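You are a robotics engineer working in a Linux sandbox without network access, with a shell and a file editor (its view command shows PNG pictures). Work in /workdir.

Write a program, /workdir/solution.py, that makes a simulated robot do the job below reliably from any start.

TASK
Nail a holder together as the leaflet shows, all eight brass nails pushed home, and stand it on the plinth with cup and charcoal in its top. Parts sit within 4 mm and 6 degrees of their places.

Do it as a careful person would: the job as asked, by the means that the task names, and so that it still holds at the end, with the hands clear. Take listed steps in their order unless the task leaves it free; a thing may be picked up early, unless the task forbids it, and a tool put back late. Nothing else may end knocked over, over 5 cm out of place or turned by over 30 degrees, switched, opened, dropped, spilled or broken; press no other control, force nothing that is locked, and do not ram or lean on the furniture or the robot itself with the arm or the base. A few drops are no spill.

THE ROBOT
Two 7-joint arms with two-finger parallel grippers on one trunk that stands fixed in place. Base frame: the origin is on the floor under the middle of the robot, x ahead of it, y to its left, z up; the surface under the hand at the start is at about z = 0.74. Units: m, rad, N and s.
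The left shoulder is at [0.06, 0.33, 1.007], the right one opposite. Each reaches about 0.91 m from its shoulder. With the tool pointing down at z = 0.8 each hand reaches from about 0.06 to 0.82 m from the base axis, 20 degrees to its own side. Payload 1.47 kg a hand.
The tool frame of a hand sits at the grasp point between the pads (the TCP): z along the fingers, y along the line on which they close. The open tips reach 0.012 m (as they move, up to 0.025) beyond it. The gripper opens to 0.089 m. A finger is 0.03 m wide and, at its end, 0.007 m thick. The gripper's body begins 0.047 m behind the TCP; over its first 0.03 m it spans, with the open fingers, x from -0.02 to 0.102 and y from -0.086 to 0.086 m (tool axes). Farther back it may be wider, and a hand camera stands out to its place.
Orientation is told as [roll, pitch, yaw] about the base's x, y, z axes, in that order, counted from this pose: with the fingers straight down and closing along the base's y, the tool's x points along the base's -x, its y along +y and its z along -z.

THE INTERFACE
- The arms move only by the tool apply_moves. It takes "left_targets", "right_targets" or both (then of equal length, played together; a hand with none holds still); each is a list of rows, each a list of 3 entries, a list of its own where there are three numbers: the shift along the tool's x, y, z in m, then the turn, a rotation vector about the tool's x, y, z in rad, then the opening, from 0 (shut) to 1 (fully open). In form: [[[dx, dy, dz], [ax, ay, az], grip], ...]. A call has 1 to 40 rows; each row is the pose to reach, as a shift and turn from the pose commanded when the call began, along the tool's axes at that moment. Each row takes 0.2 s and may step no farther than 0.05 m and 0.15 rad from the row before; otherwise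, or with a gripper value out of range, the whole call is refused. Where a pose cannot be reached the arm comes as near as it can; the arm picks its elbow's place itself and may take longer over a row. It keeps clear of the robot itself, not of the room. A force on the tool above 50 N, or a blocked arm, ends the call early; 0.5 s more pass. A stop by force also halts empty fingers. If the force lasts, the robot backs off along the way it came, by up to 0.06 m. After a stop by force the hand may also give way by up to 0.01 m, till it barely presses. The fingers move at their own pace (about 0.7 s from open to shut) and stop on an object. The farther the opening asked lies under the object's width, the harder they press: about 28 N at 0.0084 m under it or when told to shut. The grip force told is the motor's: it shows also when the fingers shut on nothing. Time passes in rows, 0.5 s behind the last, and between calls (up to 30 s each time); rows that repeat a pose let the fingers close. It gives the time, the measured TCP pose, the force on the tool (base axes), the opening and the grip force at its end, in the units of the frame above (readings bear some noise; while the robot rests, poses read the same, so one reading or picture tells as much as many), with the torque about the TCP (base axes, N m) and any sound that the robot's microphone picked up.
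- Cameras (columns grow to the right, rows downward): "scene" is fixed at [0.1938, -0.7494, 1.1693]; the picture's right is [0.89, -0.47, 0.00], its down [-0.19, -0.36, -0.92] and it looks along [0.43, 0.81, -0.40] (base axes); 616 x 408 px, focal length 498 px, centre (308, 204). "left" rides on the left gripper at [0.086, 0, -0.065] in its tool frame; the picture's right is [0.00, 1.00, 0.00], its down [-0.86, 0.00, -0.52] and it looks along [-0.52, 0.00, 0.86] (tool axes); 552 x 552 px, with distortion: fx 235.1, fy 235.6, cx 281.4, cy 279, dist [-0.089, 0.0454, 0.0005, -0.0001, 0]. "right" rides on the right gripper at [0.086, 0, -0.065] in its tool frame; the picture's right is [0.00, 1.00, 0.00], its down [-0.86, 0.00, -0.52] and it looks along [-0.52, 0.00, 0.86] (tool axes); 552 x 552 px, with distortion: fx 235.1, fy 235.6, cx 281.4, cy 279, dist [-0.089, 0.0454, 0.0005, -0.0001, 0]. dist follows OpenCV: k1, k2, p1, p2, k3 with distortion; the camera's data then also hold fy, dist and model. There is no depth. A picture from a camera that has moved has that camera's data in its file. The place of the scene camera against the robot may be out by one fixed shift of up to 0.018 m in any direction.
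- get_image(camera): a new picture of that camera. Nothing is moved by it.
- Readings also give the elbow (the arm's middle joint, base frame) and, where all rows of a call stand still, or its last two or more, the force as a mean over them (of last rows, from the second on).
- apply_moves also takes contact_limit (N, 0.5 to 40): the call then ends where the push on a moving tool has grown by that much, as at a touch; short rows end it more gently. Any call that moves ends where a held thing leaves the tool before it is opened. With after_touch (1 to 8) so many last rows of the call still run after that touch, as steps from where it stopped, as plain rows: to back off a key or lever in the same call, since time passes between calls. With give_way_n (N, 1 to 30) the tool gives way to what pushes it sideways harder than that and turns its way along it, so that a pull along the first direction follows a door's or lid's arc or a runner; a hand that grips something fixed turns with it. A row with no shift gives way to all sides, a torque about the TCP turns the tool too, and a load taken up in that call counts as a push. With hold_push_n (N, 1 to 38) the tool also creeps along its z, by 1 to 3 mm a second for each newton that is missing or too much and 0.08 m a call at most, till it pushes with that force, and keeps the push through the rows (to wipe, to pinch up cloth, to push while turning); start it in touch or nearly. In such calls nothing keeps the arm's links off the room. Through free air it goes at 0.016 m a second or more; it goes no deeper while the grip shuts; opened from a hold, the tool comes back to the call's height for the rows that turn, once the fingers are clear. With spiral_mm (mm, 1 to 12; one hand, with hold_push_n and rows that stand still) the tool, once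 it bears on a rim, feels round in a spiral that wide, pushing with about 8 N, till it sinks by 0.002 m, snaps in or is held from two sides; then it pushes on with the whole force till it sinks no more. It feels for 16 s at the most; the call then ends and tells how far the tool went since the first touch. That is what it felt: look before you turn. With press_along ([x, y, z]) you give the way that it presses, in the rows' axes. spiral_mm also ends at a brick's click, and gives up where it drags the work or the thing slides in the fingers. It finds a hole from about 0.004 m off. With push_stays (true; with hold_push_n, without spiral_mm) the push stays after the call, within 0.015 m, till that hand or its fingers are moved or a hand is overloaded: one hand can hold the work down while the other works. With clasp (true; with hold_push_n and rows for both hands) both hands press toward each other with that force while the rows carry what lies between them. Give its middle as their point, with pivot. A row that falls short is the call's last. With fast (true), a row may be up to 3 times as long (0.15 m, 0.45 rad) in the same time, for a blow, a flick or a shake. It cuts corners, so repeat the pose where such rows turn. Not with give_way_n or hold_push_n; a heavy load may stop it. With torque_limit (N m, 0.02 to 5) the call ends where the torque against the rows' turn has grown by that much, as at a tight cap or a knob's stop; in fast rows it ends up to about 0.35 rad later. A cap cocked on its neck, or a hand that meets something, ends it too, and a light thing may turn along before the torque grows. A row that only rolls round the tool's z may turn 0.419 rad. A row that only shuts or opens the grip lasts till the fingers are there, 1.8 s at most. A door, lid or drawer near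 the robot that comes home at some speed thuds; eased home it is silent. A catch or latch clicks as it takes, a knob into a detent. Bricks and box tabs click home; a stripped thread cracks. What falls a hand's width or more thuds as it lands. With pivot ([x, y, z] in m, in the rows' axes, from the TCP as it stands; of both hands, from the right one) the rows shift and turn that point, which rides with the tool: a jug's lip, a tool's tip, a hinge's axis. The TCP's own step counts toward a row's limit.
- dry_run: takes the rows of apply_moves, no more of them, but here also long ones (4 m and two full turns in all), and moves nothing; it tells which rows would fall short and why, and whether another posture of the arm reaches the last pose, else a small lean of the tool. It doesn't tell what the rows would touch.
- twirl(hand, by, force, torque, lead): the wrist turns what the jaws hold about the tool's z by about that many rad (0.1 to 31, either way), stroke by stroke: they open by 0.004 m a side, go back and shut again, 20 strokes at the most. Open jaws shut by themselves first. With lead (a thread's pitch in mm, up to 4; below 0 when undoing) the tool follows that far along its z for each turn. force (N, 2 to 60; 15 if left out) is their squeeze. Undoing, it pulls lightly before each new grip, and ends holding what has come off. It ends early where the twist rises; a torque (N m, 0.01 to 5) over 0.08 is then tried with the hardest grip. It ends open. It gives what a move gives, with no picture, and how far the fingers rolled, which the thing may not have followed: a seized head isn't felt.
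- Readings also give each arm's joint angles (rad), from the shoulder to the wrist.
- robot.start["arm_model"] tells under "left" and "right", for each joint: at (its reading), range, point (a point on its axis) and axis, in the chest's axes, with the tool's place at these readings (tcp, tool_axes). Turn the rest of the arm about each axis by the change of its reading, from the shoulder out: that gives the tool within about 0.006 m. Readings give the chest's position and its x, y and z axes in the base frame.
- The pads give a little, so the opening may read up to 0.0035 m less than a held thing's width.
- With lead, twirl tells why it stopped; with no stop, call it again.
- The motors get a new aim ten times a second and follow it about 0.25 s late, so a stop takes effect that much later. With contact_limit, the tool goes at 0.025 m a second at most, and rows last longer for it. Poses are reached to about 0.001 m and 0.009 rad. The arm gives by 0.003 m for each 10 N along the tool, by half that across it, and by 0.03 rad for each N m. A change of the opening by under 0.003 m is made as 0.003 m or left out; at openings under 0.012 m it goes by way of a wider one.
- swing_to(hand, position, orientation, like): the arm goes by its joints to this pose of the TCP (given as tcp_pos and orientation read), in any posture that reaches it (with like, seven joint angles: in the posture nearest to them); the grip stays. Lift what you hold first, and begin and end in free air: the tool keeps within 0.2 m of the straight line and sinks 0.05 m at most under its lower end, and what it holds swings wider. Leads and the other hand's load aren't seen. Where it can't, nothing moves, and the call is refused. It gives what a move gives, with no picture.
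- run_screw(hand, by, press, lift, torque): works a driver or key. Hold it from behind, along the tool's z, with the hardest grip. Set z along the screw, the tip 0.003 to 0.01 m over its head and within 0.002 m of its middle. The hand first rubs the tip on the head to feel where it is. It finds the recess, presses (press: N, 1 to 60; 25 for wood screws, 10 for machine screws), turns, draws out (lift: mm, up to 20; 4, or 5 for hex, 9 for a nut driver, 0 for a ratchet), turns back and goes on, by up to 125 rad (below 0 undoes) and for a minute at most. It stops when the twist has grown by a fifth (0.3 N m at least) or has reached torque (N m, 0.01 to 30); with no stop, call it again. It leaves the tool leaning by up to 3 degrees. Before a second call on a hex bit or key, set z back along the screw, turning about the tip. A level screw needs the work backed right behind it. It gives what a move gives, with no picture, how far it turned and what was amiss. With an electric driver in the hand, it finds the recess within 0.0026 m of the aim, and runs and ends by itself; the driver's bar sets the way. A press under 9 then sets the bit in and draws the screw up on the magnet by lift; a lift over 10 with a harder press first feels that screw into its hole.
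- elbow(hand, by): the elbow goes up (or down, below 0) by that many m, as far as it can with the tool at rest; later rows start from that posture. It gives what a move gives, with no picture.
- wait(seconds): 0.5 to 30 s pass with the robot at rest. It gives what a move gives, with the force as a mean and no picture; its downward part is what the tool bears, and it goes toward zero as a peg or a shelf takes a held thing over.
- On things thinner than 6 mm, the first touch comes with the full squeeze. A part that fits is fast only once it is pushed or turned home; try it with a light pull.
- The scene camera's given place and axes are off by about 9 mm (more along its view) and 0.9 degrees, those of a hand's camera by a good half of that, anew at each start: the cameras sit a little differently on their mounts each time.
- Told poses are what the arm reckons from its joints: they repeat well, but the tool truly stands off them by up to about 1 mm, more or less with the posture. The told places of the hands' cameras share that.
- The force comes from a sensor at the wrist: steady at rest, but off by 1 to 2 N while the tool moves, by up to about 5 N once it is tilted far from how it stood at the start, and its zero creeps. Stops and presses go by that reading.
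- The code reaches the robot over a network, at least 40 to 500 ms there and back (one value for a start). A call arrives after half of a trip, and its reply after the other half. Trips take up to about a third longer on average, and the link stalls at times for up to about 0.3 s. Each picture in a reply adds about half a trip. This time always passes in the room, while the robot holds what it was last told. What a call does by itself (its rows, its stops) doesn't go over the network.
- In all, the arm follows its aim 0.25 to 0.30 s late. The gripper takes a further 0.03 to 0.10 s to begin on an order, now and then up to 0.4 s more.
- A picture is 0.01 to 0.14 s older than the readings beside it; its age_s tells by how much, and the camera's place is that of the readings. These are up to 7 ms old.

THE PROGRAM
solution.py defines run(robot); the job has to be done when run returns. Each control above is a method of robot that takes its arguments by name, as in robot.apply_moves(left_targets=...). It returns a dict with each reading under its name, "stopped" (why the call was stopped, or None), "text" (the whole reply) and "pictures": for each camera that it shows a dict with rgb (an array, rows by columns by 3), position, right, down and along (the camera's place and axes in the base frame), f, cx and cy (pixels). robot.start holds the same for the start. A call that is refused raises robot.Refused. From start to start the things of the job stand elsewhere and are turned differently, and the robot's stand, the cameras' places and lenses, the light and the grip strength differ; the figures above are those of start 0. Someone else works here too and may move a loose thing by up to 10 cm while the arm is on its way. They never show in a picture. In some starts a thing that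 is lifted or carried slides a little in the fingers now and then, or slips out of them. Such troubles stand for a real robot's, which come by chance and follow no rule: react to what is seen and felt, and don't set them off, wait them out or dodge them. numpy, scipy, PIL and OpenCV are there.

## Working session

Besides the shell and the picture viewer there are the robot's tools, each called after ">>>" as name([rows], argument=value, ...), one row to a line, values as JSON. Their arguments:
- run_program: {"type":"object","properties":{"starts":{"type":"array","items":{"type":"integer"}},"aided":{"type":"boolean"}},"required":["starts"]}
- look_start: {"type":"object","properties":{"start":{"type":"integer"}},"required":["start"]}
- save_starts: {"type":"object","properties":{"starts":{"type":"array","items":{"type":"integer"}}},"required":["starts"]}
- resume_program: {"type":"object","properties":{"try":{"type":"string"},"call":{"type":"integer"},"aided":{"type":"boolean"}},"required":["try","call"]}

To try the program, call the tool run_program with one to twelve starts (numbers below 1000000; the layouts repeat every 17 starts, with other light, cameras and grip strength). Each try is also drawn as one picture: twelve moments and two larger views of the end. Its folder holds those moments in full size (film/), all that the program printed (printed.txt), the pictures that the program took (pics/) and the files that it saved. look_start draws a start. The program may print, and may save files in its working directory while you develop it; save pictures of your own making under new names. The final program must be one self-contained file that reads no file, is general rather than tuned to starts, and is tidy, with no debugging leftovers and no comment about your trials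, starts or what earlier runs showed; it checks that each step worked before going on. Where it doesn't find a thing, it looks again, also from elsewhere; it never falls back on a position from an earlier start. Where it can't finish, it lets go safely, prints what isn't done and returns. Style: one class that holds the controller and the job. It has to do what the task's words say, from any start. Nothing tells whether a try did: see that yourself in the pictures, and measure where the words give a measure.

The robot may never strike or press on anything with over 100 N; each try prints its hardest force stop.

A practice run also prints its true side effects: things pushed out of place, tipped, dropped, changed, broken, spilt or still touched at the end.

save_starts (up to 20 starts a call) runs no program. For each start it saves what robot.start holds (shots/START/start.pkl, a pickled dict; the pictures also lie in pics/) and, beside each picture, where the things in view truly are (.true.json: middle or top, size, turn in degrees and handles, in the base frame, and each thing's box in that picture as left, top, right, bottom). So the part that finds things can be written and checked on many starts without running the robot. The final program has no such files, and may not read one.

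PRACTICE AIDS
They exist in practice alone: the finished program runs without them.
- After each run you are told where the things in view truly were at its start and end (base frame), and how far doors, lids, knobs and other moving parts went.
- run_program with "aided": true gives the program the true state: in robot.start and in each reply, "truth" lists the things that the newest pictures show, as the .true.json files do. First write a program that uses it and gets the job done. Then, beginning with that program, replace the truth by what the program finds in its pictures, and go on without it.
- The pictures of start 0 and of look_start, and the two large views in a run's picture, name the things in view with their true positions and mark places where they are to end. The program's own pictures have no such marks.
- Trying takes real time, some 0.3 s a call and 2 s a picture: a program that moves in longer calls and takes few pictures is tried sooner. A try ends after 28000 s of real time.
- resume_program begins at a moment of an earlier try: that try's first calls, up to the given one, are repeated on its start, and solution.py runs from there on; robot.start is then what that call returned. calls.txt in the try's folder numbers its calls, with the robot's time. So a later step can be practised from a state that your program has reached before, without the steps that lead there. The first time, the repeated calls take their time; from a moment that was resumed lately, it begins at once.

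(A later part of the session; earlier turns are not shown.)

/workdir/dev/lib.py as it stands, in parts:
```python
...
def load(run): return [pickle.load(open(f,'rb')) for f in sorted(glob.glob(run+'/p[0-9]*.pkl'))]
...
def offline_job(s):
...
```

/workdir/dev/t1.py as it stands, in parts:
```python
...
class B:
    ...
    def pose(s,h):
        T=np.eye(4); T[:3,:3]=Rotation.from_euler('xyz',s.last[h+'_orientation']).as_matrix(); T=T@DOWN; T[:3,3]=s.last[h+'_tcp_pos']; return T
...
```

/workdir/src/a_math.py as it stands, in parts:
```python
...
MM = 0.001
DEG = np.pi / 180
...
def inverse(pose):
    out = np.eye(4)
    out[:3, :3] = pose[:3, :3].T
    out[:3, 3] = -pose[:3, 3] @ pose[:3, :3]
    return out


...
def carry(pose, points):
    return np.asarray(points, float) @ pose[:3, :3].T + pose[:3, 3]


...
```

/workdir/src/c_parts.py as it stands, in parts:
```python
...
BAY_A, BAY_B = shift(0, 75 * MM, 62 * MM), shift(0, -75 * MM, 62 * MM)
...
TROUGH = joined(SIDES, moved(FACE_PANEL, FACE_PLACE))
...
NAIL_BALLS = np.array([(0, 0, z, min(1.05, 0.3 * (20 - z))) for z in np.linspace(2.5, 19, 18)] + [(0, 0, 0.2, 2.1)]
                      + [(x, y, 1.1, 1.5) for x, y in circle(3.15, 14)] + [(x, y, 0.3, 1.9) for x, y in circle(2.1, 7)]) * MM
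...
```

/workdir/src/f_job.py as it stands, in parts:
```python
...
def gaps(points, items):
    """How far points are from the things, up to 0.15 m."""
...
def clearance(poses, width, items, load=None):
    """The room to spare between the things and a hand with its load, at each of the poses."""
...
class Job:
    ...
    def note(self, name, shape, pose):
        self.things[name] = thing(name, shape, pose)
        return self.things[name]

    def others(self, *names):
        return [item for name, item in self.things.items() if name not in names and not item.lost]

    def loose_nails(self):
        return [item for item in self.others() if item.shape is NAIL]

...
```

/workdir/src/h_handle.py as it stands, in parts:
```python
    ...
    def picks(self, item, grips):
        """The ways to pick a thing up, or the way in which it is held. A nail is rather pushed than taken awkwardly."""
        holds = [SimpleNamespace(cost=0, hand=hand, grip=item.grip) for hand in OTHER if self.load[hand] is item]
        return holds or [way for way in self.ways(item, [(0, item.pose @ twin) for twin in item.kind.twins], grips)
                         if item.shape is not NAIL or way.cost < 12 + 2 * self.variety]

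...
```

```bash
cd /workdir && cat src/j_work.py; cat dev/lib.py; cat dev/hooks.py; cat dev/x_all.py; ls dev tmp runs | head -150
```

```text
    # Nailing

    def next_nail(self):
        """The nail in a hand, or else one that is easy to take. Those on the work or near bay B go first, as they are in the way."""
        def judge(nail):
            return min([way.cost for way in self.picks(nail, nail.kind.grips)] + [10]) / 4

        bay = (self.things["jig"].pose @ BAY_B)[:3, 3]
        options = [(10 * norm(nail.pose[:3, 3] - bay) - 50 * nail.pose[2, 3], nail) for nail in self.loose_nails()]
        return self.load[LEFT] or self.load[RIGHT] or self.cheapest(options, judge) or self.find_nail()

    def reseat(self, hand):
        """Passes a nail that sits badly to the other hand, so that it can be taken anew."""
        load = self.load[hand]
        self.hand_over(hand, self.cheapest([(grip.cost, grip) for grip in load.kind.between if can_pass(load.grip, grip)]))

    def set_nail(self, name, hole):
        """Sticks a nail through a hole of a keyhole panel into the side panel under it."""
        panel = self.things[name]
        mouth = panel.pose @ shift(*hole) @ OVER
        targets = [(abs(yaw) / 40, mouth @ turn(z=(side + yaw) * DEG) @ at_mm(z=-10)) for side in (-90, 90) for yaw in both_ways(15, 30)]
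        hand, target = self.fetch(self.next_nail(), targets)
        load, mouth = self.load[hand], placed(target, mouth[:3, 3])
        inward = shift(*-7 * MM * np.sign(hole[1]) * panel.pose[:3, 1])

        def at(depth):
            return mouth @ shift(z=depth * MM - NAIL_LENGTH) @ inverse(load.pose)

        # A first look tells how the nail leans, a touch on the panel how far it stands out, a second look where the hole is.
        self.make_way(OTHER[hand], at(16))
        self.travel(hand, inward @ at(-10), at(16))
        view = self.picture(hand)
        self.confirm(panel, [view], SEATED)
        self.measure_load(hand, [view], [0.01, 0.002, 0, 0.5, 0, 0], shift(*load.pose[:3, 3]))
        room = clearance([at(9)], load.width, self.others())[0]
        if abs(load.pose[1, 2]) > 0.42 or room < -MM or self.plan(hand, [at(-10), at(9)])[0] == np.inf:
            self.reseat(hand)
            raise Trouble("a nail leans too much in the fingers")
        self.move(hand, inward @ at(-10))
        if self.move(hand, inward @ at(8), 18 * MM, 0.6 * MM, contact_limit=3):
            self.move(hand, inward @ at(-10))
            self.reseat(hand)
            raise Trouble("a nail doesn't stand out of the fingers")
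        touch = self.measured(hand)
        self.move(hand, inverse(inward) @ shift(z=8 * MM) @ self.aim[hand])
        view = self.picture(hand)
        self.confirm(panel, [view], SEATED)
        point, darkness = hole_in(view, placed(mouth, carry(panel.pose, hole)))
        self.log("hole", (point - carry(panel.pose, hole)) / MM, darkness)  #dev
        if darkness < 0.05:
            raise Trouble("a nail hole isn't to be seen")
        mouth = placed(mouth, point)
        load.pose = load.pose @ shift(z=-carry(inverse(mouth) @ touch @ load.pose, NAIL_POINT)[2])
        self.measure_load(hand, [view], [0.01, 0.002, 0, 0.03, 0, 0], shift(*carry(load.pose, NAIL_POINT)))
        self.log("in hand", load.pose, "nominal", inverse(load.grip.tool))  #dev

        # Neither a lean toward the camera nor the hole in the side panel shows, so these are felt for.
        self.snapped = False
        for load.pose in [nudged(load.pose, (0, 0, 0, 0, lean * DEG, 0)) for lean in both_ways(4, 8, 12, 16) + [0]]:
            self.move(hand, at(-2.5))
            self.move(hand, at(5), 1, 0.7 * MM, contact_limit=3)
            self.log("peck", (inverse(at(5)) @ self.measured(hand))[:3, 3] / MM)  #dev
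            if (at(5) - self.measured(hand))[:3, 3] @ mouth[:3, 2] < 3.2 * MM:
                break
            self.move(hand, at(-2.5))
        else:
            self.move(hand, at(-10))
            self.reseat(hand)
            raise Trouble("a nail missed its hole")
        for mouth in [shift(*panel.pose[:3, :2] @ offset) @ mouth for offset in SPIRAL]:
            self.move(hand, at(4))
            if self.press(hand, at(15), 6) < 5.4 * MM:
                break
            self.log("peck again")  #dev
        self.press(hand, at(15), 16)
        self.log("pushed to", (inverse(mouth) @ self.held(hand).pose)[:3, 3] / MM + (0, 0, 20), self.force(hand))  #dev
        self.let_go(hand)
        self.nails_left -= 1
        self.standing = hand, placed(turn_between(self.aim[hand][:3, 2], mouth[:3, 2]) @ self.aim[hand], mouth[:3, 3])
        self.move(hand, at(-8))

    def nail(self, name, hole):
        """Sets a nail and presses on it with the shut finger tips till it snaps home."""
        if not self.standing:
            self.set_nail(name, hole)
        hand, mouth = self.standing
        leans = [(abs(lean) / 2, turn(y=lean * DEG) @ shift(lean / 3 * MM, 0, -tip_reach(0))) for lean in both_ways(7, 14, 20)]
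        tips = self.cheapest(leans, lambda tips: min(self.plan(hand, [mouth @ at_mm(z=-23) @ tips, mouth @ tips])[0], 99))

        def at(height):
            return mouth @ at_mm(z=-height) @ tips

        self.make_way(OTHER[hand], at(0))
        self.travel(hand, at(23), at(0))
        self.set_fingers(hand, 0)
        self.press(hand, at(0), 38)
        height = (at(0) - self.measured(hand))[:3, 3] @ mouth[:3, 2]
        self.log("pressed to", height / MM, self.force(hand), self.snapped)  #dev
        self.move(hand, at(30))
        if not self.snapped:
            self.set_fingers(hand, WIDE_OPEN)
            if height > 9.5 * MM or not brass_at(self.picture(hand), carry(mouth, [0, 0, HEAD_HALF - max(height, 2 * HEAD_HALF)])):
                self.standing, self.nails_left = None, self.nails_left + 1
                self.note_nail("fallen nail", mouth @ at_mm(z=-10))
                raise Trouble("a nail is loose")
            if height > 2 * HEAD_HALF + 1.5 * MM or self.variety < 2:
                raise Trouble("a nail doesn't go home")
        self.standing = None

    def join(self, name, panel, *parts):
        """Takes a nailed panel and the parts under it as one thing from now on."""
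        self.note(name, KINDS[name].shape, self.things.pop(panel).pose @ inverse(FACE_PLACE))
        for part in parts:
            del self.things[part]

    # The job

    def stand_clear(self):
        """Gets the hands into free air on their own sides."""
        for hand in sorted(OTHER, key=lambda hand: bool(self.load[hand])):
            self.withdraw(hand)
        for hand in (LEFT, RIGHT, LEFT):
            with contextlib.suppress(Trouble):
                self.make_way(hand, shift(0.45, 0, TABLE_TOP + 0.15) @ DOWN)

    def recover(self):
        """Finds what is lost, looks at what a hand holds, and lays that down if it keeps causing trouble."""
        self.stand_clear()
        for item in [item for item in self.things.values() if item.lost]:
            self.find_again(item)
        for hand, load in self.load.items():
            if load and load.shape is not NAIL:
                self.inspect(hand)
            if load and self.variety % 3 == 0:
                self.find_again(self.set_aside(load))

    def persist(self, steps):
        """Does the last step. After trouble it does so again with more variety, and first mends the placings just before it.

        Gives the trouble that is left.
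        """
        placings = list(itertools.takewhile(lambda step: step[1] == self.place, steps[-2::-1]))[::-1]
        for self.variety in range(TRIES):
            try:
                if self.variety:
                    self.recover()
                for _, step, *arguments in placings * bool(self.variety and not self.standing) + steps[-1:]:
                    step(*arguments)
                return None
            except (Trouble, self.robot.Refused, ValueError) as trouble:
                self.log("TROUBLE", trouble, "" if isinstance(trouble, Trouble) else _tb.format_exc()[-900:])  #dev
                print("T#%d" % self.robot.n, str(trouble)[:60])  #dev
                self.save("trouble")  #dev
                if self.variety == TRIES - 1:
                    return trouble

    def steps(self):
        def nailing(panel):
            return [(f"push nail {number} home in {panel}", self.nail, panel, hole) for number, hole in enumerate(HOLES, 1)]

        half = turn(z=np.pi)
        return [("find the things", self.survey),
                ("stand side panel 1 in bay A", self.place, "side panel 1", "jig", BAY_A @ SIDE_PLACES[1]),
                ("stand side panel 2 in bay A", self.place, "side panel 2", "jig", BAY_A @ SIDE_PLACES[0]),
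                ("lay keyhole panel 1 on", self.place, "keyhole panel 1", "jig", BAY_A @ FACE_PLACE),
                *nailing("keyhole panel 1"),
                ("", self.join, "trough", "keyhole panel 1", "side panel 1", "side panel 2"),
                ("turn it over into bay B", self.place, "trough", "jig", BAY_B @ OVER),
                ("lay keyhole panel 2 on", self.place, "keyhole panel 2", "jig", BAY_B @ FACE_PLACE),
                *nailing("keyhole panel 2"),
                ("", self.join, "holder", "keyhole panel 2", "trough"),
                ("stand the holder on the plinth", self.place, "holder", "plinth", ON_PLINTH, half @ ON_PLINTH),
                ("hang the cup in the holder", self.place, "cup", "holder", CUP_PLACE, CUP_PLACE @ half),
                ("lay the charcoal in the cup", self.place, "charcoal", "cup", CHARCOAL_PLACE, CHARCOAL_PLACE @ half)]

    def work(self):
        steps = self.steps()
        for number in range(len(steps)):
            _ = steps[number][0]  #dev
            if number < getattr(self, "done", 0): continue  #dev
            self.log("=== STEP", _)  #dev
            trouble = self.persist(steps[:number + 1])
            if trouble:
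                print(f"Stopped because {trouble}. Not done:", "; ".join(name for name, *_ in steps[number:] if name))
                break
            self.done = number + 1; self.save("after " + _)  #dev
        else:
            print("The holder is nailed together and stands on the plinth with cup and charcoal.")
        for hand in OTHER:
            with contextlib.suppress(Trouble, self.robot.Refused):
                if self.load[hand]:
                    self.set_aside(self.load[hand])
        with contextlib.suppress(Trouble, self.robot.Refused):
            self.stand_clear()


def run(robot):
    Job(robot).work()
import glob,pickle,sys,time,os
for f in sorted(glob.glob('/workdir/src/[a-z]_*.py')): pass
exec(''.join(open(f).read() for f in sorted(glob.glob('/workdir/src/[a-z]_*.py'))))
np.set_printoptions(suppress=True,linewidth=200)
def load(run): return [pickle.load(open(f,'rb')) for f in sorted(glob.glob(run+'/p[0-9]*.pkl'))]
def overlay(view,items,S=600,pad=15,gamma=0.7,others=(),window=None,spacing=2*MM):
    uv=[]; sol=sum((solids_at(s,p) for s,p in items),[])+list(others)
    for s,p in items:
        sm=edge_samples(s,spacing); i=visible_edges(view,sm,p,sol); uv.append(project(view,carry(p,sm.points[i])))
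    uv=np.vstack(uv) if uv else np.zeros((0,2))
    if window is not None: c=np.array(window[:2]); h=window[2]
    elif len(uv): c=(uv.min(0)+uv.max(0))/2; h=(uv.max(0)-uv.min(0)).max()/2+pad
    else: c=np.array([276,276]); h=276
    k=S/(2*h); im=cv2.warpAffine((255*(view.rgb[:,:,::-1]/255.)**gamma).astype(np.uint8),np.array([[k,0,-(c[0]-h)*k],[0,k,-(c[1]-h)*k]]),(S,S),flags=cv2.INTER_CUBIC)
    for q in (uv-c+h)*k: cv2.circle(im,(int(q[0]*8),int(q[1]*8)),7,(255,255,0),-1,cv2.LINE_AA,3)
    return im
def sheet(ims,cols,name='tmp/m.png',labels=None):
    ims=[np.ascontiguousarray(i) for i in ims]
    if labels is not None:
        for i,l in zip(ims,labels): cv2.putText(i,str(l),(4,16),0,0.5,(0,255,255),1,cv2.LINE_AA)
    H=max(i.shape[0] for i in ims); W=max(i.shape[1] for i in ims)
    ims=[cv2.copyMakeBorder(i,0,H-i.shape[0],0,W-i.shape[1],0) for i in ims]
    while len(ims)%cols: ims.append(np.zeros_like(ims[0]))
    cv2.imwrite('/workdir/'+name,np.vstack([np.hstack(ims[i:i+cols]) for i in range(0,len(ims),cols)]))
def shapefit(make,par,pose,views,spread,mount=None,reaches=(5,4,3,2,2,1.5,1.5),perview=False,others=(),pspread=3.0):
    names=list(par); p0=np.array([par[n] for n in names],float); n=len(names)
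    base=make(**par); sm=edge_samples(base,2*MM); E=base.edges[sm.edge]
    sp=np.r_[spread,[pspread*MM]*n,[0.005]*3+[0.01]*3 if mount is not None else [1e-7]*6,([0.0003]*3+[0.001]*3)*len(views) if perview else []]
    x=np.zeros(len(sp)); cams=[v.camera.copy() for v in views]; cache={}
    def shp(x):
        key=x[6:6+n].tobytes()
        if key not in cache: cache[key]=make(**dict(zip(names,p0+x[6:6+n]/MM)))
        return cache[key]
    def pts(x):
        C=shp(x).corners; return carry(pose@nudge(x),C[E[:,0]]*(1-sm.part)+C[E[:,1]]*sm.part)
    def cam(x,k): return cams[k]@nudge(x[6+n:12+n])@(nudge(x[12+n+6*k:]) if perview else np.eye(4))
    for reach in reaches:
        P=pts(x); T=pose@nudge(x); obs=[]; sm.points=carry(inverse(T),P)
        for k,v in enumerate(views):
            v.camera=cam(x,k); i=visible_edges(v,sm,T,solids_at(shp(x),T)+list(others))
            if len(i): obs.append((k,i)+find_edges(v,P[i],sm.along[i]@T[:3,:3].T,reach))
        def mis(x):
            P=pts(x); return np.concatenate([dot(project(views[k],P[i],cam(x,k))-f,a) for k,i,f,a,w in obs])
        w=np.concatenate([o[4] for o in obs]); x=solve(mis,w,sp,reach*0.6,x); r=mis(x)
    print('n',len(r),'score',(w*np.exp(-r*r)).mean().round(3),'med',np.median(abs(r[w>0.5])).round(3))
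    for k,v in enumerate(views): v.camera=cam(x,k)
    out={k:round(float(v),2) for k,v in zip(names,p0+x[6:6+n]/MM)}; T=pose@nudge(x)
    print(out,(T[:3,3]/MM).round(1),(rotvec(T)/DEG).round(2)); 
    if mount is not None: print('mount',(x[6+n:12+n]*1000).round(2))
    return out,T
MOUNT = shift(0.0868, 0.0007, -0.0643) @ turn(y=-31.1 * DEG) @ turn(z=90 * DEG)
def survey_run(s): return sorted(glob.glob('/workdir/runs/00[567]_start%d'%s))[-1]
def all_truth(P):
    out=[]
    for p in P:
        for t in p['truth'] or []:
            if not any(t['name']==u['name'] and norm(np.array(t['centre'])-u['centre'])<0.004 for u in out): out.append(t)
    return out
def view_of(p,corr=None,margin=None):
    v=make_view(p,inverse(p['tool'])@told_camera(p),inverse(told_camera(p))@p['camera'] if corr is None else corr,p['width'],(margin or 2.5)*MM); v.hand=p['cam']
    if 'widths' in p: o=OTHER[v.hand]; v.partner=solids_of([hand_at(p['aim'][o],p['widths'][o])])
    return v
def survey(s):
    P=load(survey_run(s)); C=pickle.load(open('/workdir/tmp/cal.pkl','rb'))[s]
    return [view_of(p,C[p['cam']][1]) for p in P],C[LEFT][0],all_truth(P)
def true_things(T,J):
    o=[('jig',JIG,J)]
    for t in T:
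        c=t['centre']; B=shift(c[0],c[1],0.74); y=t.get('yaw',0)*DEG; n=t['name']
        if n=='small plinth': o.append(('plinth',PLINTH,B@turn(z=y)))
        if n=='tin cup': o.append(('cup',CUP,B@turn(z=y)))
        if n=='charcoal tablet': o.append(('charcoal',CHARCOAL,B))
        if n=='nail block': o.append(('nail block',NAIL_BLOCK,B@turn(z=y+np.pi/2)))
        if n=='slotted block': o.append(('slotted',SLOTTED_BLOCK,B@turn(z=y)))
        if n=='panel rest': o.append(('rack',RACK,B@turn(z=y+np.pi/2)))
        if n=='leaflet': o.append(('leaflet',LEAFLET,B@turn(z=y+np.pi/2)@shift(-0.0975)))
        if n=='drilled side panel': o.append(('side',SIDE_PANEL,B@turn(z=y+np.pi)@SIDE_REST))
        if n=='drilled keyhole panel': o.append(('face',FACE_PANEL,B@turn(z=y+np.pi)@FACE_REST))
    return o
def known_solids(s,V,J,T):
    O=true_things(T,J)
    if not any(o[0]=='leaflet' for o in O):
        c=J[:2,3]; p=search(V,LEAFLET,shift(z=0.74),c+(0.05,-0.15),c+(0.25,0.15),np.arange(-10,11,2)*DEG,1,5*MM)[0][1]
        O.append(('leaflet',LEAFLET,fit_pose(V,LEAFLET,p,[0.01,0.01,0.001,0.002,0.002,0.1],solids_at(JIG,J))[0]))
    return O,sum((solids_at(o[1],o[2]) for o in O),[])
class _Fake:
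    def __init__(s,n): s.start=pickle.load(open('/workdir/shots/%d/start.pkl'%n,'rb'))
def offline_job(s):
    self=Job(_Fake(s)); O=pickle.load(open('/workdir/tmp/O%d.pkl'%s,'rb')); n={}
    SH={'jig':JIG,'plinth':PLINTH,'cup':CUP,'charcoal':CHARCOAL,'nail block':NAIL_BLOCK,'slotted':SLOTTED_BLOCK,'rack':RACK,'leaflet':LEAFLET,'side':SIDE_PANEL,'face':FACE_PANEL}
    for k,p in O:
        n[k]=n.get(k,0)+1
        self.note({'side':'side panel %d'%n[k],'face':'keyhole panel %d'%n[k],'slotted':'slotted block'}.get(k,k),SH[k],p@CHARCOAL_REST if k=='charcoal' else p)
    self.note('borders',BORDERS,self.things['jig'].pose)
    for i,p in enumerate(pickle.load(open('/workdir/tmp/N%d.pkl'%s,'rb'))): self.note('nail %d'%(i+1),NAIL,p)
    return self
Job.log=lambda *a:None
def eul(p): return '%s %s'%((p[:3,3]/MM).round(),(Rotation.from_matrix((p@DOWN)[:3,:3]).as_euler('xyz')/DEG).round())
def restored(path):
    import io
    d = {k: v for k, v in globals().items() if isinstance(v, SimpleNamespace) and k.isupper()}
    for k, v in KINDS.items():
        d['kind ' + k] = v
        for i, g in enumerate(v.all_grips): d['grip %s %d' % (k, i)] = g
    class U(pickle.Unpickler):
        def persistent_load(s, k): return d[k]
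    self = Job.__new__(Job); vars(self).update(U(open(path,'rb')).load()); return self


import warnings; warnings.simplefilter('ignore')
import pickle as _pk, time as _time, sys, traceback as _tb
np.set_printoptions(suppress=True, linewidth=250)
_LOG = open('log.txt', 'w'); _T0 = _time.time(); _N = [0]
def _fmt(a):
    if isinstance(a, np.ndarray):
        if a.shape == (4, 4): return '<%s %s>' % (_fmt((a[:3, 3] / MM).round(1)), _fmt((Rotation.from_matrix(a[:3, :3]).as_euler('xyz') / DEG).round(1)))
        return '[' + ' '.join('%g' % round(float(x), 4) for x in a.ravel()) + ']'
    if isinstance(a, (float, np.floating)): return '%g' % round(float(a), 4)
    return str(a)
def _log(self, *a):
    _LOG.write('#%d %.0fs ' % (getattr(self.robot, 'n', 0), self.readings['clock']) + ' '.join(_fmt(x) for x in a) + '\n'); _LOG.flush()
def _trace(self, tag, hand):
    r = self.readings; m = self.measured(hand)
    extra = [l for l in r['text'].splitlines() if not l.startswith(('left_', 'right_', 'clock', 'chest', 'left joints', 'right joints'))]
    self.log('  .', tag, hand[0], m @ DOWN, 'e', ((m[:3, 3] - self.aim[hand][:3, 3]) / MM).round(1), 'F', self.force(hand), 'w', round(self.width(hand) / MM, 1), r[hand + '_finger_force'], *(['q', self.joints(hand).round(1)] if tag == 'swing' else []), *[e.replace('the force on the tool changed by as much as was asked; the commanded pose now lies on the row\'s line, as far along as the tool got', 'CONTACT') for e in extra])
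def _keep(self, hand, picture, view):
    p = dict(picture); p.update(cam=hand, name=sys._getframe(2).f_code.co_name + '<' + sys._getframe(3).f_code.co_name, camera=view.camera, tool=view.tool, width=view.width, truth=self.robot.truth, call=self.robot.n, aim=dict(self.aim), widths={h: self.width(h) for h in OTHER},
             things={k: v.pose for k, v in self.things.items()}, load={h: (l.name, l.pose) if l else None for h, l in self.load.items()})
    _pk.dump(p, open('p%03d.pkl' % _N[0], 'wb')); view.n = _N[0]; self.log('  . pic', _N[0], hand[0], p['name']); _N[0] += 1
Job.log, Job.trace, Job.keep = _log, _trace, _keep
class _Spy:
    def __init__(s, robot): s.r = robot; s.start = robot.start; s.Refused = robot.Refused; s.n = 0; s.truth = None
    def __getattr__(s, name):
        def call(**k):
            out = getattr(s.r, name)(**k)
            s.n += 1
            if name == 'get_image': s.truth = out.get('truth')
            return out
        return call
import io as _io, base64 as _b64
def _named():
    d = {k: v for k, v in globals().items() if isinstance(v, SimpleNamespace) and k.isupper()}
    for k, v in KINDS.items():
        d['kind ' + k] = v
        for i, g in enumerate(v.all_grips): d['grip %s %d' % (k, i)] = g
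    return d
def _save(self, label):
    ids = {id(v): k for k, v in _named().items()}
    class P(_pk.Pickler):
        def persistent_id(s, o): return ids.get(id(o))
    with open('state%04d.pkl' % self.robot.n, 'wb') as f: P(f).dump({k: v for k, v in vars(self).items() if k != 'robot'})
    self.log('=== STATE', self.robot.n, label)
def _restore(self, text, n):
    names = _named()
    class U(_pk.Unpickler):
        def persistent_load(s, k): return names[k]
    vars(self).update(U(_io.BytesIO(_b64.b64decode(text))).load()); self.robot.n = n
Job.save = _save
def _job(robot):
    if '_STATE' not in globals(): return Job(_Spy(robot))
    self = Job.__new__(Job); self.robot = _Spy(robot); _restore(self, *_STATE); return self
def run(robot):
    self=_job(robot)
    try: self.work()
    except Exception: print(_tb.format_exc()[-700:])
    print('real',round(_time.time()-_T0),'cpu',round(_time.process_time()))
dev:
G
L
P
T
base0.py
build.py
cal0.py
crop.py
fitjig.py
fitparts.py
fitparts2.py
geo.py
home.py
hooks.py
lib.py
mont.py
nails.py
nt.py
ov.py
pecks.py
sag.py
spot.py
sub.py
survey.py
t1.py
t_cal.py
t_clear.py
t_col.py
t_drop.py
t_end.py
t_fallen.py
t_far.py
t_find.py
t_hard.py
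t_held.py
t_ho.py
t_hole.py
t_hole2.py
t_inhand.py
t_jig.py
t_lean.py
t_map.py
t_meet.py
t_nail.py
t_nails.py
t_nplan.py
t_rough.py
t_rough2.py
t_route.py
t_spots.py
t_tilt.py
t_truth.py
t_ways.py
tr.py
tri0.py
x_a.py
x_all.py
x_b.py
x_c.py
x_pad.py
x_rim.py
x_survey.py
x_sw2.py
x_swing.py

runs:
002_start1
003_start0
004_start0
005_start12
005_start6
006_start0
006_start1
006_start2
006_start3
006_start4
006_start5
006_start7
006_start8
007_start10
007_start11
007_start13
007_start14
007_start15
007_start16
007_start9
008_start9
009_start0
009_start9
010_start0
010_start1
010_start5
010_start9
011_start1
012_start1
013_start0
013_start1
013_start10
013_start3
013_start7
013_start9
014_start0
014_start1
014_start10
014_start13
014_start3
014_start4
014_start7
014_start9
015_start9
016_start9
017_start0
017_start12
017_start16
017_start2
017_start4
017_start5
017_start6
017_start8
018_start12
018_start16
019_start6
020_start0
020_start12
020_start16
020_start2
020_start4
020_start5
020_start6
020_start8
021_start4
022_start4
023_start18
023_start24
023_start27
023_start30
024_start18
024_start24
024_start27
024_start30
025_start30
026_start18
026_start24
026_start27
026_start30
027_start17
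027_start18
027_start19
027_start20
```

```bash
cd /workdir && dev/G 028_start34 630 665 200 | cut -c1-220; echo; dev/G 028_start40 840 880 200 | cut -c1-220 | grep -v "push?"
```

```text
#631 1300s refit charcoal 0.79 <[487.3 -308.9 746.8] [0.1 0 135.2]> by[0.45 -0.38 -1.23] [-0.08 0.03 3.30] 25
#639 1317s refit charcoal 0.86 <[580.7 -113.1 928.1] [0.5 -1.4 33.9]> by[-1.08 0.33 0.82] [-0.07 0.85 2.64] 27
#639 1317s refit cup 0.81 <[581.7 -112.5 863.7] [0.6 -0.6 36.7]> by[0.72 -0.41 0.40] [-0.04 0.01 0.25] 6
#646 1330s refit cup 0.78 <[581.9 -113.3 863.8] [0.6 -0.6 36.8]> by[0.16 -0.71 0.08] [-0.03 -0.00 0.06] 6
#646 1330s sits charcoal 0.59 <[1.3 0.3 -0.6] [-0 0.1 -0]>
#646 1330s refit charcoal 0.75 <[582.4 -113.1 874] [-3.6 5.8 34.2]> by[-0.36 -0.76 -1.67] [-7.05 2.76 -2.39] 25
#646 1330s TROUBLE the charcoal doesn't sit in its place 

#841 1591s refit charcoal 0.56 <[275.2 -34.3 747.2] [-0.1 -0.1 7.9]> by[1.32 1.12 -0.85] [-0.06 -0.10 -0.06] 21
#849 1606s refit charcoal 0.77 <[435.9 -164.3 927] [-0.1 0.4 -101.6]> by[-0.95 0.24 1.37] [-0.00 1.05 0.04] 27
#849 1606s refit cup 0.68 <[437.5 -164.6 863.2] [0.2 0.6 78]> by[2.06 -1.60 0.46] [-0.09 0.09 -0.19] 12
#856 1619s refit cup 0.64 <[436.3 -163.9 864.7] [0.1 0.6 78]> by[-1.24 0.63 1.48] [-0.02 -0.07 -0.05] 13
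#856 1619s sits charcoal 0.59 <[-1.2 1.2 -0.6] [-0 -0.1 0]>
#856 1619s refit charcoal 0.62 <[437.8 -165.6 870.8] [1 -1.3 -100.9]> by[-0.00 -2.68 -5.79] [-0.88 -0.99 1.18] 25
#856 1619s TROUBLE the charcoal doesn't sit in its place 
#857 1622s TROUBLE there is no way to shift the charcoal 
#857 1622s TROUBLE there is no way to shift the charcoal 
#857 1622s TROUBLE there is no way to shift the charcoal 
#857 1622s TROUBLE there is no way to shift the charcoal 
#857 1622s TROUBLE there is no way to shift the charcoal 
```

```bash
cd /workdir && dev/G 028_start32 745 815 200 | cut -c1-220; cat dev/tr.py
```

```text
#745 1415s    press 5.58 [-0.21 0.11 -0.01] 7.49 [-0.12 -1.14]
#746 1417s    press 3.65 [-0.60 0.12 -0.03] 8.72 [0.40 -1.55]
#747 1418s    press 3.54 [-0.79 0.02 -0.04] 11.52 [0.24 -1.27]
#748 1419s    press 3.46 [-0.59 0.12 -0.03] 14.71 [0.06 -1.99]
#749 1421s    press 3.33 [-1.08 0.12 -0.06] 18.26 [0.86 -2.61]
#750 1422s    press 3.23 [-0.98 0.12 -0.05] 21.07 [1.00 -2.63]
#751 1423s    press 3.24 [-0.78 0.22 -0.04] 23.91 [-0.05 -2.84]
#752 1425s pressed to 3.58 [0.8 0.7 2.3] True
#753 1426s === STEP 
#753 1426s === STEP stand the holder on the plinth
#753 1426s fetch holder right 0.5 g5 right 2.4 g5
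#758 1437s refit holder 0.68 <[633.9 -5.1 801.4] [0.3 0 0]> by[0.88 0.22 -0.03] [0.00 -0.00 0.12] 11
#768 1458s refit holder 0.70 <[648.4 -163.2 875.5] [-14 -89.4 51.4]> by[-0.84 0.30 -0.03] [-0.16 -0.50 -0.07] 10
#768 1458s refit plinth 0.66 <[654.7 -157.7 739.3] [0 0.1 38.6]> by[6.84 5.38 -0.63] [0.00 0.06 1.23] 25
#771 1464s TROUBLE the holder doesn't come to rest where it should 
#778 1472s refit holder 0.66 <[654.5 -157.5 891.4] [-22.1 -87.5 61]> by[0.29 -0.08 0.17] [0.02 -2.40 -1.15] 33
#778 1472s fetch holder right 0.0 g276 right 3.1 g276
#782 1484s refit holder 0.70 <[655.2 -158.1 876.3] [-45 -89.5 83.3]> by[-0.50 -0.06 0.28] [-0.08 -0.24 -0.35] 18
#782 1484s refit plinth 0.50 <[653.7 -158.3 739] [0 0.1 37.9]> by[-1.06 -0.61 -0.32] [-0.00 0.02 -0.75] 25
#785 1490s TROUBLE the holder doesn't come to rest where it should 
#790 1496s refit holder 0.69 <[655 -157.8 890.5] [152.5 -89.9 -114.3]> by[-0.50 0.53 0.51] [-0.23 -0.02 0.18] 13
#790 1496s fetch holder right 0.0 g276 right 3.2 g276
#797 1523s refit plinth 0.19 <[655.3 -160.6 738.4] [-1.4 -0.4 39.3]> by[0.58 -2.96 -0.90] [-0.78 -1.24 0.65] 21
#797 1523s TROUBLE the plinth isn't where it was 
#809 1545s found plinth 0.86 <[633.7 -199.5 739.5] [-0 0 32.2]> [0.16 0.87 0.41 0.15 0.25 0.22 0.27 0.15 0.83 0.83 0.83 0.83 0.83 0.83 0.25 0.83 0.83 0.16 0.04 0.16 0.83 0.37 0.36 0.83 0.06 0.83 0.42 
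#813 1578s refit holder 0.67 <[399.7 -423.8 968.4] [-0.3 -6 91]> by[0.95 -1.41 0.05] [0.25 -0.56 0.52] 12
#813 1578s aside holder right 0 276
import pickle,sys
run=sys.argv[1]; key=sys.argv[2]
for i in sys.argv[3:]:
    p=pickle.load(open('/workdir/runs/%s/p%03d.pkl'%(run,int(i)),'rb'))
    print(i,[{k:v for k,v in t.items() if k not in('box','name','handles')} for t in p['truth'] or [] if key in t['name']])
```

```bash
cd /workdir && python3 - <<'E'
import pickle,glob
last=None
for f in sorted(glob.glob('runs/028_start32/p[0-9]*.pkl')):
    p=pickle.load(open(f,'rb'))
    for t in p['truth'] or []:
        if 'plinth' in t['name']:
            k=(tuple(round(x,3) for x in t['centre']),round(t.get('yaw',0)))
            if k!=last: print(f[-8:],p['call'],k); last=k
E
dev/L 028_start32 768 772 200 | cut -c1-200; grep -n "pic" runs/028_start32/log.txt | tail -30 | head -14
```

```text
p000.pkl 1 ((0.648, -0.163, 0.76), 37)
p022.pkl 82 ((0.634, -0.199, 0.76), 32)
p124.pkl 856 ((0.634, -0.2, 0.76), 32)
#768 1458s pic 100 r place<persist
#768 1458s refit holder 0.7007 <[648.4 -163.2 875.5] [-14 -89.4 51.4]> by [-0.8414 0.3076 -0.0327] [-0.1635 -0.5014 -0.0751] 10
#768 1458s refit plinth 0.6635 <[654.7 -157.7 739.3] [0 0.1 38.6]> by [6.8448 5.3863 -0.6331] [0.0017 0.0687 1.2361] 25
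#769 1461s move r <[635.8 -172.5 848.5] [-0.6 80.4 -141.8]> e [0.5 0.4 0.3] F [-0.5 0.5 -2.8] w 81.2 28
#770 1463s move r <[635.6 -172.2 835.7] [1 80.8 -140.1]> e [0.3 0.7 30] F [-1 0.7 -2.5] w 81.2 28.2 stopped in row 2 (right hand): CONTACT
#771 1464s move r <[635 -173.1 848.2] [-2.1 80.5 -143.2]> e [-0.3 -0.2 -0] F [-0.9 0.2 -2.9] w 81.2 27.6
#771 1464s TROUBLE the holder doesn't come to rest where it should 
#771 1464s === STATE 771 trouble
#772 1465s move r <[634.6 -172.9 868] [-2 80.5 -143.1]> e [-0.7 -0 -0.2] F [-0.2 0.5 -3] w 81.2 27.6
1146:#774 1467s   . pic 101 r inspect<recover
1150:#778 1472s   . pic 102 l look<inspect
1156:#782 1484s   . pic 103 r place<persist
1166:#788 1494s   . pic 104 r inspect<recover
1168:#790 1496s   . pic 105 l look<inspect
1175:#795 1520s   . pic 106 l look<looks_at
1177:#797 1523s   . pic 107 l look<looks_at
1183:#800 1533s   . pic 108 l look<looks_at
1185:#802 1537s   . pic 109 l look<looks_at
1187:#804 1539s   . pic 110 l look<looks_at
1190:#807 1543s   . pic 111 l look<looks_at
1192:#809 1545s   . pic 112 l look<looks_at
1194:#810 1545s   . pic 113 r inspect<recover
1197:#813 1578s   . pic 114 l look<inspect
```

```bash
cd /workdir && cat dev/t_hard.py; echo ------; cat tmp/t1.py; echo -----; cat dev/t_nplan.py; cat dev/T
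```

```text
exec(open('dev/lib.py').read())
def lg(self,*a):
    if a[0]=='push?': print('   push',a[1],eul(a[2]@DOWN),a[3].round(),round(a[4]/MM,1))
Job.log=lg
for s in map(int,sys.argv[1:]):
    self=offline_job(s); T=self.things; J=T['jig'].pose
    self.note('trough',TROUGH,J@BAY_A)
    for k in ('side panel 1','side panel 2','keyhole panel 1'): del T[k]
    for n in self.loose_nails():
        if self.picks(n,n.kind.grips): continue
        t=time.time(); W=self.picks(n,n.kind.all_grips); rel=inverse(J)@n.pose; G=n.kind.all_grips; i0=len(G)-36*22
        def d(w): i=[g is w.grip for g in G].index(True)-i0; return '%s %.1f skew %d c%d room %.1f'%(w.hand[0],w.cost,-180+10*(i//22),i%22//2,clearance([w.pose@w.grip.tool],w.grip.opening,self.others(n.name,'table'))[0]/MM)
        print(s,n.name,(rel[:2,3]/MM).round(),round(np.arctan2(rel[1,2],rel[0,2])/DEG),len(W),[d(w) for w in W[:2]],'%.0fs'%(time.time()-t),flush=True)
        if not W or W[0].cost>9:
            try: self.best_push(n); print('   %.0fs'%(time.time()-t))
            except Trouble as e: print('  ',e,'%.0fs'%(time.time()-t))
------
exec(open('dev/lib.py').read())
def lg(self,*a):
    if a[0]=='push?': print('   push',round(a[1],1),eul(a[2]@DOWN),a[3].round(),round(a[4]/MM,1))
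Job.log=lg
self=restored('runs/028_start36/state00%s.pkl'%sys.argv[1]); T=self.things; J=T['jig'].pose
print(eul(J),eul(T['leaflet'].pose))
for n in self.loose_nails():
    if self.picks(n,n.kind.grips): continue
    t=time.time(); self.variety=50; W=self.picks(n,n.kind.all_grips); self.variety=0; rel=inverse(J)@n.pose; G=n.kind.all_grips; i0=len(G)-36*22
    def d(w): i=[g is w.grip for g in G].index(True)-i0; return '%s %.1f skew %d c%d room %.1f'%(w.hand[0],w.cost,-180+10*(i//22),i%22//2,clearance([w.pose@w.grip.tool],w.grip.opening,self.others(n.name,'table'))[0]/MM)
    print(n.name,(rel[:2,3]/MM).round(),round(np.arctan2(rel[1,2],rel[0,2])/DEG),len(W),[d(w) for w in W[:2]],'%.0fs'%(time.time()-t),flush=True)
    if not W or W[0].cost>9:
        try: h,tool,way=self.best_push(n); print('   %.0fs'%(time.time()-t),h,eul(tool),way/MM)
        except Trouble as e: print('  ',e,'%.0fs'%(time.time()-t))
-----
exec(open('dev/lib.py').read())
for s in map(int,sys.argv[1:]):
    self=offline_job(s); T=self.things; J=T['jig'].pose; out=[]; t=time.time()
    for bay in (BAY_A,BAY_B):
        self.note('holder',HOLDER,J@bay); o=[]
        for hole in HOLES:
            mouth=J@bay@FACE_PLACE@shift(*hole)@OVER
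            targets = [(abs(yaw) / 40, mouth @ turn(z=(side + yaw) * DEG) @ at_mm(z=-10)) for side in (-90, 90) for yaw in both_ways(15, 30)]
            W=self.ways(T['nail 1'],targets,KINDS['fallen nail'].grips,True)
            o.append('/'.join('%.0f'%min([w.cost for w in W if w.hand==h]+[99]) for h in OTHER))
        out.append(' '.join(o))
    o=[]
    for n in self.loose_nails():
        c=self.choose(n,targets); o.append('%d:%.0f'%(len(c),c[0].cost) if c else 'aside%d'%len(self.picks(n,n.kind.all_grips)))
    print(s,' | '.join(out),'||',' '.join(o),'%.0fs'%(time.time()-t),flush=True)
#!/bin/bash
# T script argsA -- argsB : two processes side by side
s=$1; shift; a=(); while [ "$1" != "--" ]; do a+=("$1"); shift; done; shift
OMP_NUM_THREADS=1 python3 $s "${a[@]}" > tmp/a.txt 2>&1 & OMP_NUM_THREADS=1 python3 $s "$@" > tmp/b.txt 2>&1; wait; cat tmp/a.txt tmp/b.txt
```

```bash
cd /workdir && cat > dev/t_hard2.py <<'E'
exec(open('dev/lib.py').read())
for s in map(int,sys.argv[1:]):
    self=offline_job(s); T=self.things; J=T['jig'].pose
    self.note('trough',TROUGH,J@BAY_A)
    for k in ('side panel 1','side panel 2','keyhole panel 1'): del T[k]
    for n in self.loose_nails():
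        if self.picks(n,n.kind.grips): continue
        self.variety=50
        t=time.time(); W=self.picks(n,n.kind.all_grips); rel=inverse(J)@n.pose; G=n.kind.all_grips; i0=len(G)-36*22
        self.variety=0
        def d(w): i=[g is w.grip for g in G].index(True)-i0; return '%s %.1f sk%d c%d room %.1f'%(w.hand[0],w.cost,-180+10*(i//22),i%22//2,clearance([w.pose@w.grip.tool],w.grip.opening,self.others(n.name,'table'))[0]/MM)
        near=sorted((gaps(carry(n.pose,NAIL_BALLS[:,:3]),[o]).min(),o.name) for o in self.others(n.name,'table'))[:2]
        print(s,n.name,(rel[:2,3]/MM).round(),round(np.arctan2(rel[1,2],rel[0,2])/DEG),len(W),[d(w) for w in W[:1]],['%s %.0f'%(b,a/MM) for a,b in near],flush=True)
E
time dev/T dev/t_hard2.py 0 1 2 3 4 5 6 7 8 -- 9 10 11 12 13 14 15 16
```

```text
1 nail 3 [ -56. -232.] -119 102 ['r 2.0 sk0 c0 room 5.0'] ['nail block 16', 'plinth 31']
1 nail 4 [-123. -115.] -31 78 ['l 2.0 sk0 c0 room 5.2'] ['jig 0', 'nail 1 53']
1 nail 6 [  68. -178.] 178 118 ['r 6.4 sk-20 c3 room 1.6'] ['plinth 18', 'jig 26']
2 nail 6 [100. -68.] -119 0 [] ['jig 3', 'leaflet 19']
2 nail 8 [  69. -158.] -13 16 ['r 18.9 sk-110 c0 room 0.0'] ['jig 5', 'plinth 20']
3 nail 1 [-179. -250.] 82 112 ['r 7.7 sk30 c0 room 1.2'] ['nail block 14', 'nail 3 21']
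4 nail 4 [-204. -309.] -16 562 ['r 4.0 sk0 c4 room 17.0'] ['nail block 21', 'charcoal 86']
5 nail 8 [-121. -444.] 171 0 [] ['nail block 2', 'cup 53']
7 nail 8 [-139.   24.] -71 118 ['r 4.3 sk170 c4 room 8.0'] ['jig 27', 'nail 6 40']
8 nail 6 [  55. -165.] 39 76 ['l 4.5 sk-10 c0 room 1.8'] ['jig 4', 'leaflet 35']
8 nail 7 [-119.  -72.] 60 48 ['l 9.3 sk50 c0 room 2.5'] ['jig 3', 'nail 3 48']
10 nail 6 [ 184. -304.] 121 64 ['r 3.1 sk0 c0 room 12.6'] ['nail 8 36', 'leaflet 48']
11 nail 6 [ -64. -168.] 132 92 ['r 2.0 sk0 c0 room 5.5'] ['jig 5', 'nail 7 37']
12 nail 3 [-137. -128.] 69 88 ['r 2.0 sk0 c0 room 9.0'] ['jig 24', 'nail 4 28']
12 nail 6 [-122.   32.] 38 45 ['l 2.7 sk0 c0 room 3.9'] ['jig 2', 'trough 36']
12 nail 8 [  87. -156.] -39 0 [] ['jig 5', 'leaflet 13']
13 nail 1 [-143. -179.] -126 94 ['l 2.0 sk0 c0 room 13.1'] ['nail block 20', 'jig 36']
13 nail 4 [ -43. -303.] 155 86 ['r 2.0 sk-180 c0 room 6.6'] ['nail block 21', 'cup 33']
13 nail 5 [-178. -283.] -60 108 ['r 4.5 sk-20 c0 room 3.4'] ['nail block 7', 'nail 3 79']
13 nail 6 [ 196. -311.] 75 49 ['r 3.8 sk-180 c4 room 25.6'] ['leaflet 70', 'charcoal 77']
14 nail 5 [  93. -228.] 138 107 ['r 2.6 sk-180 c0 room 4.0'] ['leaflet 19', 'plinth 20']
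15 nail 3 [-125. -190.] -119 104 ['r 2.7 sk-10 c0 room 5.2'] ['nail block -0', 'nail 4 35']
16 nail 3 [   4. -162.] 153 54 ['r 9.8 sk50 c0 room 1.6'] ['jig 4', 'nail 2 37']
real	1m9.947s
user	2m0.103s
sys	0m0.304s
```

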